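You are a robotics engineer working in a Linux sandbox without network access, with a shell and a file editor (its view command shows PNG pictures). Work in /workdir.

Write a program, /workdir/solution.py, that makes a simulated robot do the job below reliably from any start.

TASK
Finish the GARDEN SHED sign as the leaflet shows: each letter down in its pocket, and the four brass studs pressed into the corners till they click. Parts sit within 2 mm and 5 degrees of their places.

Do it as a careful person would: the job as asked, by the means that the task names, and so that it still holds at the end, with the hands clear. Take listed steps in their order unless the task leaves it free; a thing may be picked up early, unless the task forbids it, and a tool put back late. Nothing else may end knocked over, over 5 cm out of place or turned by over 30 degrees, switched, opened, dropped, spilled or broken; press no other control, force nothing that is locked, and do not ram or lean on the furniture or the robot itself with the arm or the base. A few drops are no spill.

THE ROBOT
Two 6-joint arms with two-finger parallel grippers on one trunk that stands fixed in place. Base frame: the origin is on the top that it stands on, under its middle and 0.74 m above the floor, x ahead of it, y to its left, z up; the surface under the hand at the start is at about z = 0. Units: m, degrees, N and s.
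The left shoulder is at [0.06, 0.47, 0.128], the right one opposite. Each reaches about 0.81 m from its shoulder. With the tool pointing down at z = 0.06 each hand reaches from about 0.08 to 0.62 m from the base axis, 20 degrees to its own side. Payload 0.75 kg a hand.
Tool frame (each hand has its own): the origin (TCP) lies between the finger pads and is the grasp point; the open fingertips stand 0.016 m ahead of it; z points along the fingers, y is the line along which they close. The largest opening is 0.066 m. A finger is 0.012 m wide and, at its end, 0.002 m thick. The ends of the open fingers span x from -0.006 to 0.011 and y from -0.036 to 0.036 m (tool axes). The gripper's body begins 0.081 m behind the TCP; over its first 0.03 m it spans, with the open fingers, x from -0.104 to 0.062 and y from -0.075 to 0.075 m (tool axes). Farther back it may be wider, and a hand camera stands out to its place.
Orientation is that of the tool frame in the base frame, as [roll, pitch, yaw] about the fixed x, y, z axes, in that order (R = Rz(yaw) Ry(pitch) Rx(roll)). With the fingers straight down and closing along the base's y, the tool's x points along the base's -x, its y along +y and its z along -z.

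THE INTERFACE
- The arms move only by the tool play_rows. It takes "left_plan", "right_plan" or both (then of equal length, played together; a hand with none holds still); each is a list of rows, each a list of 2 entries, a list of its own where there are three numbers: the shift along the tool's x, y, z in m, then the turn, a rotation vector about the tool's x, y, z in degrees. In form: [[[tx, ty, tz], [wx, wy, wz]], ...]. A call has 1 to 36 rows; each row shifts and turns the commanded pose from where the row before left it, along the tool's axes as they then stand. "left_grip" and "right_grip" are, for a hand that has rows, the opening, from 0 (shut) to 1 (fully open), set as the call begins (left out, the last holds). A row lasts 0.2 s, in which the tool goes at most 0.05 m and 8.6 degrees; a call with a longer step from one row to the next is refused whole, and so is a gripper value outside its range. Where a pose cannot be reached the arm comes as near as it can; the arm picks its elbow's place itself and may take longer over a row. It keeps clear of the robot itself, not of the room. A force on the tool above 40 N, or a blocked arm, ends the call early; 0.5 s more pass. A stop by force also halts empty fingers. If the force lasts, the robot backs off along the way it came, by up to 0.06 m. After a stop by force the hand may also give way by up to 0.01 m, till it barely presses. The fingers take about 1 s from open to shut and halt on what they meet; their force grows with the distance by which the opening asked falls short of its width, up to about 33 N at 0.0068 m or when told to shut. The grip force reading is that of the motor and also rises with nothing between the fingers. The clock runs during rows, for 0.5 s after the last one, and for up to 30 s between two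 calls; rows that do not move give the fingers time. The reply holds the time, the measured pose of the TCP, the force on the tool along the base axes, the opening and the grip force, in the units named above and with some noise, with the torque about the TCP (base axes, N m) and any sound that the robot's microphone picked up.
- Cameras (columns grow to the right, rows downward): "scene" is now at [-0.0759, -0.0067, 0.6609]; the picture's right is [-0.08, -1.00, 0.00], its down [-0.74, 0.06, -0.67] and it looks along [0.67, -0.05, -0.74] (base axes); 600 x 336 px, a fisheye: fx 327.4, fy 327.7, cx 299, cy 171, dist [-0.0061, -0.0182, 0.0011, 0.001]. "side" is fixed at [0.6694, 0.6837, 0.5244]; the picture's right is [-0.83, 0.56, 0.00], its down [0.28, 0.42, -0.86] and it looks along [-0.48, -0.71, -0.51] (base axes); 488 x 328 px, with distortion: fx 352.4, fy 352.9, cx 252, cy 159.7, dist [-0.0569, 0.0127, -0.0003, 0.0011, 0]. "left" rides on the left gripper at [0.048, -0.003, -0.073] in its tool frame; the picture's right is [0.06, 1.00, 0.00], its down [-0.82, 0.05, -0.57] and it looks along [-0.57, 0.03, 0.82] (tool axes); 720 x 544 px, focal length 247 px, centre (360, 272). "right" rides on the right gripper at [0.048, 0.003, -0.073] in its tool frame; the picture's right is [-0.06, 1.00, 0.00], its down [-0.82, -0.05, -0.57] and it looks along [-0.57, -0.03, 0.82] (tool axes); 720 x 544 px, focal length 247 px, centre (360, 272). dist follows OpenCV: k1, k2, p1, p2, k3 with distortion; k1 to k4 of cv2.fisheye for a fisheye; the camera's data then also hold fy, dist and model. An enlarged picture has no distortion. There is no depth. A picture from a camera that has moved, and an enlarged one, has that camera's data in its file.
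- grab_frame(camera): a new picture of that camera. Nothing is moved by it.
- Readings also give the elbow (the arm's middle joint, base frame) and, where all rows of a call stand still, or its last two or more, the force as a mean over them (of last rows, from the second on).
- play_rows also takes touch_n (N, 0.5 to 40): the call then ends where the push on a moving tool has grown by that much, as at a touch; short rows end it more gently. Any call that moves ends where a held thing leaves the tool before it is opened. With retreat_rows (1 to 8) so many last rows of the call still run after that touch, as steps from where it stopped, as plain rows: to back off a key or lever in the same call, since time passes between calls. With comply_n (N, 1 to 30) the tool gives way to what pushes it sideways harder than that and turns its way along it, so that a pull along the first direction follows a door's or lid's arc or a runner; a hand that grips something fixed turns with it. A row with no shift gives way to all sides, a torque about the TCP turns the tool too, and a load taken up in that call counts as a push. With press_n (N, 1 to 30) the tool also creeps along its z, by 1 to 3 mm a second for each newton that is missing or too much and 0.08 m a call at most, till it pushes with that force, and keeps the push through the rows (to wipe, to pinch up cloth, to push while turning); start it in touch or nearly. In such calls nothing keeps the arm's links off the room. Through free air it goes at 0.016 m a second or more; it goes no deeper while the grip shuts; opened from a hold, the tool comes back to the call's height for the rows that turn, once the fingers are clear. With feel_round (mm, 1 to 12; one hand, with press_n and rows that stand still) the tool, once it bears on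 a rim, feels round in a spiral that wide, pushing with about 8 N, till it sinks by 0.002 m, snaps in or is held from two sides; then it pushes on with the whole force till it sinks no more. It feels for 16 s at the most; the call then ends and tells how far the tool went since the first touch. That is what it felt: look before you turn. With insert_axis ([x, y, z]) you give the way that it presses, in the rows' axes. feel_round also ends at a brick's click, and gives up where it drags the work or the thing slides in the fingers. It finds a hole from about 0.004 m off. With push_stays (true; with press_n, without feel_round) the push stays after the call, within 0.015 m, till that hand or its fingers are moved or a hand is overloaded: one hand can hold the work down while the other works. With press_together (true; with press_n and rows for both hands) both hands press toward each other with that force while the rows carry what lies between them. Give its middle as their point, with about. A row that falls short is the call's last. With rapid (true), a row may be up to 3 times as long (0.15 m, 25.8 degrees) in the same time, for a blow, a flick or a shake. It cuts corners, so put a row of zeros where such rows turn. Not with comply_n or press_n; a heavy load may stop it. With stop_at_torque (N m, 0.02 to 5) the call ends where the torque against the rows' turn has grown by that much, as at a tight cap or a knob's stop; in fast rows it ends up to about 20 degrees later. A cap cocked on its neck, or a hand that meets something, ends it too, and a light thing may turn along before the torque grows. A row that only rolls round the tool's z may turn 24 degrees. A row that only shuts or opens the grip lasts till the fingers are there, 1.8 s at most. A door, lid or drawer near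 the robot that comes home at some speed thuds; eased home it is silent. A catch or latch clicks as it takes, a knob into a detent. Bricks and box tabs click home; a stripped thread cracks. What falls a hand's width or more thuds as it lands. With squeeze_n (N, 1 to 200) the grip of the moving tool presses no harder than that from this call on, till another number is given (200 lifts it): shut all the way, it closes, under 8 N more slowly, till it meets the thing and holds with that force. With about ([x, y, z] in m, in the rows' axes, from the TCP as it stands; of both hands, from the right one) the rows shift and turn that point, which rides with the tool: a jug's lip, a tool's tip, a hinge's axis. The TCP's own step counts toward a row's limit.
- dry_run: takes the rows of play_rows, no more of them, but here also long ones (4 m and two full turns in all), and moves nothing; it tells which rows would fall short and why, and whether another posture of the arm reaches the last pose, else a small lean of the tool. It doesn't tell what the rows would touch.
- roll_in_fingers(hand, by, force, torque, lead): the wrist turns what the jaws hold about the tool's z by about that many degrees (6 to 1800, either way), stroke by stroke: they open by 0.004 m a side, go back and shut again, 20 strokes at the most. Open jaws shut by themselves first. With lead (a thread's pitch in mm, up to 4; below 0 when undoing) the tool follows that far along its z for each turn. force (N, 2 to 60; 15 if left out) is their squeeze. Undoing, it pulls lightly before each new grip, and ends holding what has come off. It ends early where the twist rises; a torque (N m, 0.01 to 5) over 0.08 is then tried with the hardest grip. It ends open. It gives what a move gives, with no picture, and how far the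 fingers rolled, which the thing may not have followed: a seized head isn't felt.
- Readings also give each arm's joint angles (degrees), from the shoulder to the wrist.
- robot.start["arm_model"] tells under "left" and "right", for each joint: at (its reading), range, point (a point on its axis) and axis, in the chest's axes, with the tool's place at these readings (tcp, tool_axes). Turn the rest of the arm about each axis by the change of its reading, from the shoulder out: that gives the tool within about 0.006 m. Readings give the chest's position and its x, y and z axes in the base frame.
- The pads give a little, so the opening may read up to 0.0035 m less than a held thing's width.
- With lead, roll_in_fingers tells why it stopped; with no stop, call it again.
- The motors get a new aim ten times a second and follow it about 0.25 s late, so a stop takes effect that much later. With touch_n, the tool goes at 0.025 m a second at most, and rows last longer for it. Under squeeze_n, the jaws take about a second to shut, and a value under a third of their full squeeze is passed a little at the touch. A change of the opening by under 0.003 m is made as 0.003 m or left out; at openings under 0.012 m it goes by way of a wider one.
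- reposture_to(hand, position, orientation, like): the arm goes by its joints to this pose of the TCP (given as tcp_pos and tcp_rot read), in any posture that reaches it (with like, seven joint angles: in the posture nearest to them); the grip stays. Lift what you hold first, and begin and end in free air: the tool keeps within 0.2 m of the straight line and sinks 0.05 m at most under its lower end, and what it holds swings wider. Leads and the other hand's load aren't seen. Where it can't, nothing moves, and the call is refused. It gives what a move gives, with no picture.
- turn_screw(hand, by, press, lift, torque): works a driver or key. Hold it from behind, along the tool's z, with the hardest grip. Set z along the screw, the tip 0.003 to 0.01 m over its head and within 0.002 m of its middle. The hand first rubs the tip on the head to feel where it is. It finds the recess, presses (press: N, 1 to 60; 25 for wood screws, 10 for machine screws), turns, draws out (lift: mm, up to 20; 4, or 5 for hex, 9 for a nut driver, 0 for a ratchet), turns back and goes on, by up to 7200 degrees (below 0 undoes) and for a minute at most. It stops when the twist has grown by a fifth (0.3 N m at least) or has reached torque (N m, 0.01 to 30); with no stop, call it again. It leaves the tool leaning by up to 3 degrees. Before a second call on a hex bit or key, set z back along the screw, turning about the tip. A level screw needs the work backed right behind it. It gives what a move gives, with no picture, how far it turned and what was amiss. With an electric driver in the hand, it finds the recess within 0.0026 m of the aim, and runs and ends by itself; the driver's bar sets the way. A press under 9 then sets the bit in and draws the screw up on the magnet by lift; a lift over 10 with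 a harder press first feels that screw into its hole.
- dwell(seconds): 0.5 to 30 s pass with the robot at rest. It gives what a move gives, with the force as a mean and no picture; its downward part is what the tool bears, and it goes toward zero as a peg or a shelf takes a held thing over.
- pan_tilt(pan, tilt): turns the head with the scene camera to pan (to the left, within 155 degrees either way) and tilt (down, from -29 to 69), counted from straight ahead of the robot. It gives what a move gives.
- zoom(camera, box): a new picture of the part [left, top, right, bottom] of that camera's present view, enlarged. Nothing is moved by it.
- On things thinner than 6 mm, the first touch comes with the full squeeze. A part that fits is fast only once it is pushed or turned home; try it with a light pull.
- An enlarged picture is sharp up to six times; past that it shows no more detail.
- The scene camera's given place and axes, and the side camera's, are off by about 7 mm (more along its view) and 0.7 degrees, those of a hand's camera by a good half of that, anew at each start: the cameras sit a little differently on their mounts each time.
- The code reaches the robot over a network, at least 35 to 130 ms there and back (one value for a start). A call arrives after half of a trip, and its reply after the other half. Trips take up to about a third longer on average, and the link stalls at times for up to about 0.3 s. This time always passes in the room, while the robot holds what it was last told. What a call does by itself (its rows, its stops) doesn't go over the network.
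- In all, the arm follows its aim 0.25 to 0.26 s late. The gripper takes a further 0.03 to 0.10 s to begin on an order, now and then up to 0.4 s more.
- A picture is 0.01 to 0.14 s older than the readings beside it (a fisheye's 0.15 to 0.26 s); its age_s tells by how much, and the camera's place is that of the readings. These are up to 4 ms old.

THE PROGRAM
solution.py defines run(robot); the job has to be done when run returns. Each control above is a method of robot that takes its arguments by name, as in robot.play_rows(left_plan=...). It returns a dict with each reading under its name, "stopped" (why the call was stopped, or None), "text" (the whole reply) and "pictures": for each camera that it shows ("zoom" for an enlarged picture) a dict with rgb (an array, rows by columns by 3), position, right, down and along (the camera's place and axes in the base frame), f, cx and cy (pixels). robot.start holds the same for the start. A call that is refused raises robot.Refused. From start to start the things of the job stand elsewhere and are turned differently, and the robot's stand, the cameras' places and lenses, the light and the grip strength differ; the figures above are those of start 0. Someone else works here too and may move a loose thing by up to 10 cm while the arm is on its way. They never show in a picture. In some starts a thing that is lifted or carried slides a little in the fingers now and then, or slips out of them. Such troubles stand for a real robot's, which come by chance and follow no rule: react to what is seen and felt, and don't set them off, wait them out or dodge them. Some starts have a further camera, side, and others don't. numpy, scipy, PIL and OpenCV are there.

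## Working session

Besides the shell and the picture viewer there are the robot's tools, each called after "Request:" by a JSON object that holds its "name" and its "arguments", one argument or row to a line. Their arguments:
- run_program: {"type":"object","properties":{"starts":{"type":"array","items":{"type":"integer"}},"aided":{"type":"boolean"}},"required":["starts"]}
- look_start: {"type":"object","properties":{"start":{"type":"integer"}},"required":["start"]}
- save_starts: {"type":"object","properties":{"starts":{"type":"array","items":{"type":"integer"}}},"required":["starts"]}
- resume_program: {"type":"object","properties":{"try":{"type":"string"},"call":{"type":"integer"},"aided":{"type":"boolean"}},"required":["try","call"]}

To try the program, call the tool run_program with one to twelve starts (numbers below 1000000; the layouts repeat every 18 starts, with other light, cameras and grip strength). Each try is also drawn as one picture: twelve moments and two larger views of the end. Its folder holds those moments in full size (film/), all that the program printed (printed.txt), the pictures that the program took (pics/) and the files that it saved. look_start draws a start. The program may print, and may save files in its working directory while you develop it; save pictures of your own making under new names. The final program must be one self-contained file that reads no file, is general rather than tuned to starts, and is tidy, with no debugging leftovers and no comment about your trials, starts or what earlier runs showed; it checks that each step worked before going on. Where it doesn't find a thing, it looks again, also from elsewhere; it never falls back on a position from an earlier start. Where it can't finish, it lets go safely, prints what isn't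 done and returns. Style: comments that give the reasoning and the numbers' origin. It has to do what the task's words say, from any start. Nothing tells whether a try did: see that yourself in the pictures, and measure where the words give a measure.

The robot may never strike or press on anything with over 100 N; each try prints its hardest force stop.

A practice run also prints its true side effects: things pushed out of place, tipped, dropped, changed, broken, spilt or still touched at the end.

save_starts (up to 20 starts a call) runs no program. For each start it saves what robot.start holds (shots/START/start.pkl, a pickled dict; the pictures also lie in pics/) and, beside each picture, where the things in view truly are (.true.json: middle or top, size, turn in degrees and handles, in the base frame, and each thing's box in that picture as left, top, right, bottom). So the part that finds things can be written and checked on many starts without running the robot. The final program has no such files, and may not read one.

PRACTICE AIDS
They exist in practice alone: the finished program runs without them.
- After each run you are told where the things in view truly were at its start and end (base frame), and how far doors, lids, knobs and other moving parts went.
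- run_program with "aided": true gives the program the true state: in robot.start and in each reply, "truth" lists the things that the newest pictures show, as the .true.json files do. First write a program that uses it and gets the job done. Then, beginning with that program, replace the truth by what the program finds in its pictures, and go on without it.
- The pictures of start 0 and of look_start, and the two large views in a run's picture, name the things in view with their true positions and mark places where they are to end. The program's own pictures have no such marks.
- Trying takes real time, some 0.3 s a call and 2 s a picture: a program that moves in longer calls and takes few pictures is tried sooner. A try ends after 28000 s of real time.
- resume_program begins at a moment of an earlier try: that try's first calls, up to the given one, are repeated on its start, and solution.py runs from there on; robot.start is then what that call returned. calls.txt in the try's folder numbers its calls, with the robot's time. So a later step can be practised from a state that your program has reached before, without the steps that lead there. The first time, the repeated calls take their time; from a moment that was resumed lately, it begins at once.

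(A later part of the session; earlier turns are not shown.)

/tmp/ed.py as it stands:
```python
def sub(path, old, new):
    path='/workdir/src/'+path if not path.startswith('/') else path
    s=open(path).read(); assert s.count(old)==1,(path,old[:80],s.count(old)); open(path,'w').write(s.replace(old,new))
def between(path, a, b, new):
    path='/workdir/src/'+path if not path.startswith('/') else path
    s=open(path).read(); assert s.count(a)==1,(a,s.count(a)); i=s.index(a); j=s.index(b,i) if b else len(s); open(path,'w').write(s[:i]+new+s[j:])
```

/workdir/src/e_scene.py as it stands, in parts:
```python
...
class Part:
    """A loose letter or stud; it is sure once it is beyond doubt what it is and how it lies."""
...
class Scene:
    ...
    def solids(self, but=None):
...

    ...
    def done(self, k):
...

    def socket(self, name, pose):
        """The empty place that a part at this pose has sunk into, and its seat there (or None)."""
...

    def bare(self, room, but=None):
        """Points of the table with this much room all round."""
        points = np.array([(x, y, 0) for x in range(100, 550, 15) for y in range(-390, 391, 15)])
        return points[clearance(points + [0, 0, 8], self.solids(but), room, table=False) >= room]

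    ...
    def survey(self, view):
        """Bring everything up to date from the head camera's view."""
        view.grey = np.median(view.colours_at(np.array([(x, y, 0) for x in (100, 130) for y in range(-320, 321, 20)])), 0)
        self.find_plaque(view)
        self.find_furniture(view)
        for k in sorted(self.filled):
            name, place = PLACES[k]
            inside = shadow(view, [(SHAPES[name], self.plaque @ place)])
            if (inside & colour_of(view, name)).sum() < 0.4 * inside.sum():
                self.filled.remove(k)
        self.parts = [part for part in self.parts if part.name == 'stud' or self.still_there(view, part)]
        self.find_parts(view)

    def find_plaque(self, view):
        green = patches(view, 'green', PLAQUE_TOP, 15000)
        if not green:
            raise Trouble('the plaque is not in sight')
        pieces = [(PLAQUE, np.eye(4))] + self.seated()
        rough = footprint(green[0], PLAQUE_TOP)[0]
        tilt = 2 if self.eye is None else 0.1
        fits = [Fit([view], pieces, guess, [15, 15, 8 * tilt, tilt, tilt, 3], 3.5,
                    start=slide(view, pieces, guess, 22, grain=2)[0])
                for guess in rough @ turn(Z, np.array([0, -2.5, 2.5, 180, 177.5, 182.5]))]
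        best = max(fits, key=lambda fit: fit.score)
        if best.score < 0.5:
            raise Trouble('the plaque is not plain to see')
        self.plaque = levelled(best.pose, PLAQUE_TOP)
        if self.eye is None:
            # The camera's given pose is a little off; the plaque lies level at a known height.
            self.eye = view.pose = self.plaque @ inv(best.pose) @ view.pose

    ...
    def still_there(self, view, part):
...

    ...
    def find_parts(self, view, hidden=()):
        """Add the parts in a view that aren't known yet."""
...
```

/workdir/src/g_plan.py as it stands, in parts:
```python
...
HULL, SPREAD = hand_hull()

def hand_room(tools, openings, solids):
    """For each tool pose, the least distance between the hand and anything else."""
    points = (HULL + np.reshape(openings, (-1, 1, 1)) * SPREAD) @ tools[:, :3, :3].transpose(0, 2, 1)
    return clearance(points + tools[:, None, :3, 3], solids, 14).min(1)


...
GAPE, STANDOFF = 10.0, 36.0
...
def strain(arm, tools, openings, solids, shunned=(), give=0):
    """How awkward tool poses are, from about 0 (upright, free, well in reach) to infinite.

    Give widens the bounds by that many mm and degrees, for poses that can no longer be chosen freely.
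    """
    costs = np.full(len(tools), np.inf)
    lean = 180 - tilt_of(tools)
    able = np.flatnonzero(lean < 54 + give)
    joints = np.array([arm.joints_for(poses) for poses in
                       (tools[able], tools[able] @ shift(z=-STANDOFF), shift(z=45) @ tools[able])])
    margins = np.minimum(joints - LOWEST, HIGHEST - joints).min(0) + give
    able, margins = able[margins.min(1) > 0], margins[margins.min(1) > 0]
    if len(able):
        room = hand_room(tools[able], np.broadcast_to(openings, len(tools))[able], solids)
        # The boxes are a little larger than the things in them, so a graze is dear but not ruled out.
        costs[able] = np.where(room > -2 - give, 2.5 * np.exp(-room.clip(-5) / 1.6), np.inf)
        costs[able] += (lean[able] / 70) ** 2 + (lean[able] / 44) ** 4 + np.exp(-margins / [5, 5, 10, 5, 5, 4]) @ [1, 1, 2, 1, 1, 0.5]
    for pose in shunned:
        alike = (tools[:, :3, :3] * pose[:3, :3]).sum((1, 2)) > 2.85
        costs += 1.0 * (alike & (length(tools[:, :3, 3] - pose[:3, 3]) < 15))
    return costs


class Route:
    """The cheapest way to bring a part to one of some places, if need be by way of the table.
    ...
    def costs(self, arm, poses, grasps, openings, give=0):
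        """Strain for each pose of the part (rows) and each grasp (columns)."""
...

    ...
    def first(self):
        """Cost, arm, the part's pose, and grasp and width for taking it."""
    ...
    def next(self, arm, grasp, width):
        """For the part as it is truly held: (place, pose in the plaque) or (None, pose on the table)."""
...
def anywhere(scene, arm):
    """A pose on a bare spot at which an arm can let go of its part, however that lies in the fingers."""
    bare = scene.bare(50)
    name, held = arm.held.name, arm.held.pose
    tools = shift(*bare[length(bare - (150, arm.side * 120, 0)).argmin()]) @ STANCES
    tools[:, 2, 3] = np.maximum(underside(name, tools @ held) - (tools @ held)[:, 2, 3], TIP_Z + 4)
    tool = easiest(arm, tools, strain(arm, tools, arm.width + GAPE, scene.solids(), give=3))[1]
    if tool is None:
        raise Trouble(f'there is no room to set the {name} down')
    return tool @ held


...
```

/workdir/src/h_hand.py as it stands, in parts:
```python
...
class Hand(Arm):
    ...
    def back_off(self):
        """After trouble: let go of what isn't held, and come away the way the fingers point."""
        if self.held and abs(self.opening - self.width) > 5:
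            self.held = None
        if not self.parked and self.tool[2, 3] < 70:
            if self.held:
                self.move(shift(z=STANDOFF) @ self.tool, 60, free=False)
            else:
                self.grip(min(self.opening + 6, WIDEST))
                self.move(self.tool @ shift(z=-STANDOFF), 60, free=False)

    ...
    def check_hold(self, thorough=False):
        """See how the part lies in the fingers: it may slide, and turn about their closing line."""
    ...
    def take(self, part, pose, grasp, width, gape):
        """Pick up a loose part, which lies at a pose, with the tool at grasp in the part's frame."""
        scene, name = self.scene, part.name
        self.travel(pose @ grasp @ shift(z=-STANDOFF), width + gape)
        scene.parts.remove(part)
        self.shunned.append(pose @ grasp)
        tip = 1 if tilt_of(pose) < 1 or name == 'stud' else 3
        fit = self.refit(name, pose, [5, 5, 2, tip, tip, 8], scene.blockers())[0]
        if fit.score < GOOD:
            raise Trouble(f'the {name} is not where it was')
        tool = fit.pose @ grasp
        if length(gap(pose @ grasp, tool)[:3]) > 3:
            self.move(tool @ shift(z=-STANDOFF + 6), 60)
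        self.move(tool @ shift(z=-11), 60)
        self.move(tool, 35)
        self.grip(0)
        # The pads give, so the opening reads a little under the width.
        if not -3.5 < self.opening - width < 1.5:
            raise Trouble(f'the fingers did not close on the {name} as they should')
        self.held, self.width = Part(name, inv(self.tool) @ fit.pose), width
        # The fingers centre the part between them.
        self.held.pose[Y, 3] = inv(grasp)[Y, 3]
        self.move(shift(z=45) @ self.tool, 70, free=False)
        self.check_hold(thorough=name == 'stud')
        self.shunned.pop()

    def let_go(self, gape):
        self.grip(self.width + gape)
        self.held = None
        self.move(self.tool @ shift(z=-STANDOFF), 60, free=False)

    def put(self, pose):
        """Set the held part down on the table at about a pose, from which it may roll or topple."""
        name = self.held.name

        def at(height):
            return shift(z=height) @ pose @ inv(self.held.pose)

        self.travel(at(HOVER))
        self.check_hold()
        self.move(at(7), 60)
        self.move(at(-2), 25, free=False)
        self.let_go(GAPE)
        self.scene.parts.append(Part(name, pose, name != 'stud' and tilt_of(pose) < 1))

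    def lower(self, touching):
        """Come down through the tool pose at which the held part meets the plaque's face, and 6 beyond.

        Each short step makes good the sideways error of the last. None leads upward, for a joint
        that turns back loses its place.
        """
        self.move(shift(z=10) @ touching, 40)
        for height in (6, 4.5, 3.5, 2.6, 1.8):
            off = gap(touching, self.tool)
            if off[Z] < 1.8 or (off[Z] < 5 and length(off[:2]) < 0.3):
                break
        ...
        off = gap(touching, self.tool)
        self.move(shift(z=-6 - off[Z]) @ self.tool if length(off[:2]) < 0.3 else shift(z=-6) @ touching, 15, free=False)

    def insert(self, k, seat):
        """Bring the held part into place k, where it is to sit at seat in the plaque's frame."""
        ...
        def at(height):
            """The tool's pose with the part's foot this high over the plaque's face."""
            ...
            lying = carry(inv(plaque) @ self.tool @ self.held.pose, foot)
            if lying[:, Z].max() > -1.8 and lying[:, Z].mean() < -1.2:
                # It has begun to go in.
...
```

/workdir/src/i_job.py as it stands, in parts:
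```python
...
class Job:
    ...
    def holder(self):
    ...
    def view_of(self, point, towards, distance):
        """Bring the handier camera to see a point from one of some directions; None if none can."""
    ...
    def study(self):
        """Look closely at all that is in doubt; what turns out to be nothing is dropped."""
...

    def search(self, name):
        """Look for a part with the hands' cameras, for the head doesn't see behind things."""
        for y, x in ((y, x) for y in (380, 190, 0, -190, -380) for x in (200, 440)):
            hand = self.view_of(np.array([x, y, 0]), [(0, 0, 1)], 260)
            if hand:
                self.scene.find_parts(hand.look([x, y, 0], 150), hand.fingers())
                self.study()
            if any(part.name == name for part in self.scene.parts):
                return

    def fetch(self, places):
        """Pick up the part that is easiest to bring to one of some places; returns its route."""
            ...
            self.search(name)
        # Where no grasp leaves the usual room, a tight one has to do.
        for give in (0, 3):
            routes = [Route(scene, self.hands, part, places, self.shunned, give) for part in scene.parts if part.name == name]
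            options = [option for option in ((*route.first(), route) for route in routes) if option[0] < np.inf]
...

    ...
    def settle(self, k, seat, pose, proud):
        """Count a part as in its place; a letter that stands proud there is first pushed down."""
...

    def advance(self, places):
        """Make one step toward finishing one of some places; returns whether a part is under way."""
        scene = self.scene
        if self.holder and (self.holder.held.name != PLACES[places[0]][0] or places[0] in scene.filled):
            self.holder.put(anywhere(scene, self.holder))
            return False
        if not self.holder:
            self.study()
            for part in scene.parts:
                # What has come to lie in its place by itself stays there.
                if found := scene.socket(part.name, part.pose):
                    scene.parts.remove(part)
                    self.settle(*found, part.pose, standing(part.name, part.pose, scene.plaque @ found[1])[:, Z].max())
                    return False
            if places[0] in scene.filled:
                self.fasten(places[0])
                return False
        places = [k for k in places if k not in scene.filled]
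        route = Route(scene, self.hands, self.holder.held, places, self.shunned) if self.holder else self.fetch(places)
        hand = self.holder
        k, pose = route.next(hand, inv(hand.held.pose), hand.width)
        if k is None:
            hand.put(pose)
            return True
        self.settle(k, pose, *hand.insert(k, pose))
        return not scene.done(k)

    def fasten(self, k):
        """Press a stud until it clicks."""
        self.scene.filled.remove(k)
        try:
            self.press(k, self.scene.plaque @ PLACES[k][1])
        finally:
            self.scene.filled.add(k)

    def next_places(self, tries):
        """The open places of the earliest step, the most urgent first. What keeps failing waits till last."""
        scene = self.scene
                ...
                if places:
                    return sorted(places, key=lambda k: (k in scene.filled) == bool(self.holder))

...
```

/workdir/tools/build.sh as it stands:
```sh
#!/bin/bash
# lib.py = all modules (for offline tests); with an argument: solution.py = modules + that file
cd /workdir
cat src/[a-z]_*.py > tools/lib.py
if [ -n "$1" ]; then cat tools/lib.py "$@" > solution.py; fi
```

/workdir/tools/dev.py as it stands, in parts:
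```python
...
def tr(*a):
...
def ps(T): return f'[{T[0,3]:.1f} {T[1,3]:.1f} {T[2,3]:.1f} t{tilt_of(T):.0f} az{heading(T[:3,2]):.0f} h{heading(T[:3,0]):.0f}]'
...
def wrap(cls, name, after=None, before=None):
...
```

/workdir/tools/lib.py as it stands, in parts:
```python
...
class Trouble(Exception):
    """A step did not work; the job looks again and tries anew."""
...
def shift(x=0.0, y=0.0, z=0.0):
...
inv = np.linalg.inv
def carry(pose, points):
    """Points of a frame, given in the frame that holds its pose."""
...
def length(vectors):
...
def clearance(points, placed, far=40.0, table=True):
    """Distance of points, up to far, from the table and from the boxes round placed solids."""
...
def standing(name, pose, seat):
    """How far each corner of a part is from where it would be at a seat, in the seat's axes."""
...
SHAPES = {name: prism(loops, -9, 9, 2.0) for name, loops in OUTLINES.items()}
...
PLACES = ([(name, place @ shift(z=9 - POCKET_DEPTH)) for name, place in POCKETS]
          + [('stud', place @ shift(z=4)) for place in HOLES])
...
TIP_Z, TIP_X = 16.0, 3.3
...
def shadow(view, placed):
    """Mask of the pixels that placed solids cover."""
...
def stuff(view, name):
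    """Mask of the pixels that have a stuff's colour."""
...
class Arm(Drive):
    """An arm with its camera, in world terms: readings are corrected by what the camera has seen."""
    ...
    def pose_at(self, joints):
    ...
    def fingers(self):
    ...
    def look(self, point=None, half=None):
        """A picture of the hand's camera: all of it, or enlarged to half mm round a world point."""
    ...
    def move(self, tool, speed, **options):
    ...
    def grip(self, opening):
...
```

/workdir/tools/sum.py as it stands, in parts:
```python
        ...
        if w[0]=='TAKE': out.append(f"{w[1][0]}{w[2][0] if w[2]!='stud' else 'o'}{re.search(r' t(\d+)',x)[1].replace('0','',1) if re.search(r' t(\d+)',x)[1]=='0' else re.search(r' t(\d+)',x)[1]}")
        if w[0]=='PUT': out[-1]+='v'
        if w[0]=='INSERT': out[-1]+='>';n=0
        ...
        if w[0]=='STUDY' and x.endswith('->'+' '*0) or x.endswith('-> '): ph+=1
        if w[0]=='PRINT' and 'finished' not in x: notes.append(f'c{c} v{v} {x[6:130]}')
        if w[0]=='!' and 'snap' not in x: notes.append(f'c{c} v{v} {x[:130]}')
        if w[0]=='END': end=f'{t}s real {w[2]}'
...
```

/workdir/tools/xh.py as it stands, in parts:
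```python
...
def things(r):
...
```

```bash
cd /tmp && cat > e4.py <<'E'
from ed import *
between('e_scene.py','''        for k in sorted(self.filled):''','''    def find_plaque''','''        # An empty place shows over 0.6 of the plaque's green and wood, a filled one under 0.25.
        plain = stuff(view, 'green') | stuff(view, 'wood')
        masks = [shadow(view, [(SHAPES[name], self.plaque @ place)]) for name, place in PLACES]
        taken = {k for k, mask in enumerate(masks) if (mask & plain).sum() <= 0.42 * mask.sum()}
        self.filled &= taken
        self.parts = [part for part in self.parts if part.name == 'stud' or self.still_there(view, part)]
        self.find_parts(view)
        for k in taken - self.filled:
            if not self.covering([k]):
                self.parts.append(Part(PLACES[k][0], self.plaque @ PLACES[k][1]))

''')
sub('e_scene.py','''    def bare(self''','''    def covering(self, places):
        """The loose parts that lie in the way of one of some places."""
        points = np.vstack([carry(self.plaque @ PLACES[k][1], SHAPES[PLACES[k][0]].points) for k in places])
        return [part for part in self.parts if clearance(points, [(SHAPES[part.name], part.pose)], table=False).min() < 4]

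    def bare(self''')
# the table is known exactly
sub('g_plan.py','''def hand_room(tools, openings, solids):
    """For each tool pose, the least distance between the hand and anything else."""
    points = (HULL + np.reshape(openings, (-1, 1, 1)) * SPREAD) @ tools[:, :3, :3].transpose(0, 2, 1)
    return clearance(points + tools[:, None, :3, 3], solids, 14).min(1)
''','''def hand_room(tools, openings, solids):
    """For each tool pose, the least distance (up to 14) between the hand and the table or some solids."""
    points = (HULL + np.reshape(openings, (-1, 1, 1)) * SPREAD) @ tools[:, :3, :3].transpose(0, 2, 1)
    return clearance(points + tools[:, None, :3, 3], solids, 14).min(1)
''')
sub('g_plan.py','''        room = hand_room(tools[able], np.broadcast_to(openings, len(tools))[able], solids)
        # The boxes are a little larger than the things in them, so a graze is dear but not ruled out.
        costs[able] = np.where(room > -2 - give, 2.5 * np.exp(-room.clip(-5) / 1.6), np.inf)
''','''        room, height = (hand_room(tools[able], np.broadcast_to(openings, len(tools))[able], things) for things in (solids, []))
        # The boxes are a little larger than the things in them, so a graze is dear but not ruled
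        # out. The table is where it is.
        costs[able] = np.where((room > -2 - give) & (height > 2.5 - give / 3), 2.5 * np.exp(-room.clip(-5) / 1.6), np.inf)
''')
sub('g_plan.py','''(tools @ held)[:, 2, 3], TIP_Z + 4)''','''(tools @ held)[:, 2, 3], TIP_Z + 6)''')
sub('h_hand.py','''        self.move(tool @ shift(z=-11), 60)
        self.move(tool, 35)
''','''        # Each shorter step makes good the error of the last.
        for back, speed in ((14, 60), (5, 40), (0, 30)):
            self.move(tool @ shift(z=-back), speed)
''')
sub('h_hand.py','''        self.grip(self.width + gape)
        self.held = None
''','''        self.held = None
        self.grip(self.width + gape)
''')
sub('h_hand.py','''        self.check_hold()
        self.move(at(7), 60)
        self.move(at(-2), 25, free=False)
''','''        self.check_hold()
        if strain(self, at(0)[None], self.width + GAPE, self.scene.solids(), give=3)[0] == np.inf:
            raise Trouble(f'the {name} cannot be set down there as it is held now')
        self.move(at(7), 60)
        self.move(at(-1), 25, free=False)
''')
sub('h_hand.py','''            if lying[:, Z].max() > -1.8 and lying''','''            if lying[:, Z].min() > 4:
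                raise Trouble(f'something lies in the way of the {name}')
            if lying[:, Z].max() > -1.8 and lying''')
sub('h_hand.py','''        self.move(shift(z=-6 - off[Z]) @ self.tool if length(off[:2]) < 0.3 else shift(z=-6) @ touching, 15, free=False)
''','''        if off[Z] < 8:
            self.move(shift(z=-6 - off[Z]) @ self.tool if length(off[:2]) < 0.3 else shift(z=-6) @ touching, 15, free=False)
''')
between('i_job.py','''    def fetch(self, places):''','''        # Where no grasp leaves''','''    def fetch(self, parts, places):
        """Pick up the one of some parts that is easiest to bring to one of some places; returns its route."""
''')
sub('i_job.py','''Route(scene, self.hands, part, places, self.shunned, give) for part in scene.parts if part.name == name]''','''Route(self.scene, self.hands, part, places, self.shunned, give) for part in parts]''')
sub('i_job.py','''f'no {name} can be reached\'''','''f'no {PLACES[places[0]][0]} can be reached\'''')
between('i_job.py','''    def search(self, name):''','''    def fetch''','''    def search(self, name):
        """The loose parts of a name. If none is known, the hands look, for the head doesn't see behind things."""
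        spots = [np.array([x, y, 0]) for y in (380, 190, 0, -190, -380) for x in (200, 440)]
        while not (parts := [part for part in self.scene.parts if part.name == name]) and spots:
            spot = spots.pop(0)
            if hand := self.view_of(spot, [(0, 0, 1)], 260):
                self.scene.find_parts(hand.look(spot, 150), hand.fingers())
                self.study()
        return parts

''')
between('i_job.py','''    def advance(self, places):''','''    def fasten''','''    def advance(self, places):
        """Make one step toward finishing one of some places; returns whether a part is under way."""
        scene, name = self.scene, PLACES[places[0]][0]
        empty = [k for k in places if k not in scene.filled]
        if self.holder:
            if self.holder.held.name != name or not empty or scene.covering(empty):
                self.holder.put(anywhere(scene, self.holder))
                return False
            return self.deliver(Route(scene, self.hands, self.holder.held, empty, self.shunned))
        self.study()
        for part in scene.parts:
            # What has come to lie in its place by itself stays there.
            if found := scene.socket(part.name, part.pose):
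                scene.parts.remove(part)
                self.settle(*found, part.pose, standing(part.name, part.pose, scene.plaque @ found[1])[:, Z].max())
                return False
        if empty != places:
            self.fasten(places[0])
            return False
        if strays := scene.covering(empty):
            self.fetch(strays[:1], [k for k, place in enumerate(PLACES) if place[0] == strays[0].name])
            return True
        return self.deliver(self.fetch(self.search(name), empty))

    def deliver(self, route):
        """Bring the held part to its place, or to the table for a better grasp; returns whether it is still under way."""
        hand = self.holder
        k, pose = route.next(hand, inv(hand.held.pose), hand.width)
        if k is None:
            hand.put(pose)
            return True
        self.settle(k, pose, *hand.insert(k, pose))
        return not self.scene.done(k)

''')
sub('i_job.py','''        """The open places of the earliest step, the most urgent first. What keeps failing waits till last."""''','''        """The open places of the earliest step, a stud that hasn't clicked first. What keeps failing waits till last."""''')
sub('i_job.py','''key=lambda k: (k in scene.filled) == bool(self.holder))''','''key=lambda k: k not in scene.filled)''')
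E
python e4.py && cd /workdir && cat > tools/drop.py <<'E'

# forced slips (development only)
_RNG = np.random.default_rng(int(re.search(r'start(\d+)', os.getcwd()).group(1)))
_glide = Arm.glide; _DROPS = [0]
def _slippy(s, knots, speed, **k):
    if getattr(s, 'held', None) and speed == 220 and _DROPS[0] < 6 and _RNG.random() < 0.33:
        _DROPS[0] += 1
        ways = np.cumsum(length(np.diff(s.pose_at(np.vstack([s.joints, knots]))[:, :3, 3], axis=0)))
        n = max(1, int(np.searchsorted(ways, _RNG.random() ** 0.6 * ways[-1])))
        _glide(s, knots[:n], speed, **k); tr('DROP', s.held.name, ps(s.tool @ s.held.pose))
        s.grip(s.width + 8); s.grip(0)
        raise Trouble('forced slip')
    _glide(s, knots, speed, **k)
Arm.glide = _slippy
E
tools/build.sh tools/dev.py tools/drop.py && python tools/t2.py 20 | cut -c1-600; sed -i "s/if w\[0\]=='PUT'/if w[0]=='DROP': out[-1]+='#'\n        if w[0]=='PUT'/; s/and 'finished' not in x:/and 'finished' not in x and 'forced' not in x:/; s/and 'snap' not in x:/and 'snap' not in x and 'so far' not in x and 'thud' not in x and 'stopped' not in x:/" tools/sum.py
```

```text
20 14s n=22 A0[0.4] l34:15/10>15 | G40[0.4] r46:18/11>22 | R33[3.0] l46:23/8>22 r46:0/10>0 | N40[0.6] r34:25/14>15 | D0[0.1] r46:0/10>0 | E0[0.1] r46:8/10>8 | H90[3.4] r46:23/14>28 r34:0/10>0 | S0[0.2] r46:8/10>8 | E0[2.0] l46:0/10>0 r46:0/10>0 | D0[1.9] l46:0/10>0 r46:0/10>0 | stud0[0.8] r18.0:0/2>0 | stud90[3.1] l18.0:15/6>21 r18.0:26/5>22 | stud0[3.3] l18.0:0/2>0 r18.0:0/8>0 | stud180[7.9] r18.0:37/3>44 l18.0:15/6>21 r18.0:26/5>22
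```

```bash
cd /workdir && cat >> tools/drop.py <<'E'
wrap(Job, 'finish', lambda s, r, c: tr('TILTS', [(t['name'][4:5], t.get('tilt')) for t in _S['truth'] or [] if 'cut' in t['name'] and abs(t.get('tilt') or 0) > 2]))
E
tools/build.sh tools/dev.py tools/drop.py; python -c "import ast;ast.parse(open('solution.py').read())"
```

```text
(no output)
```

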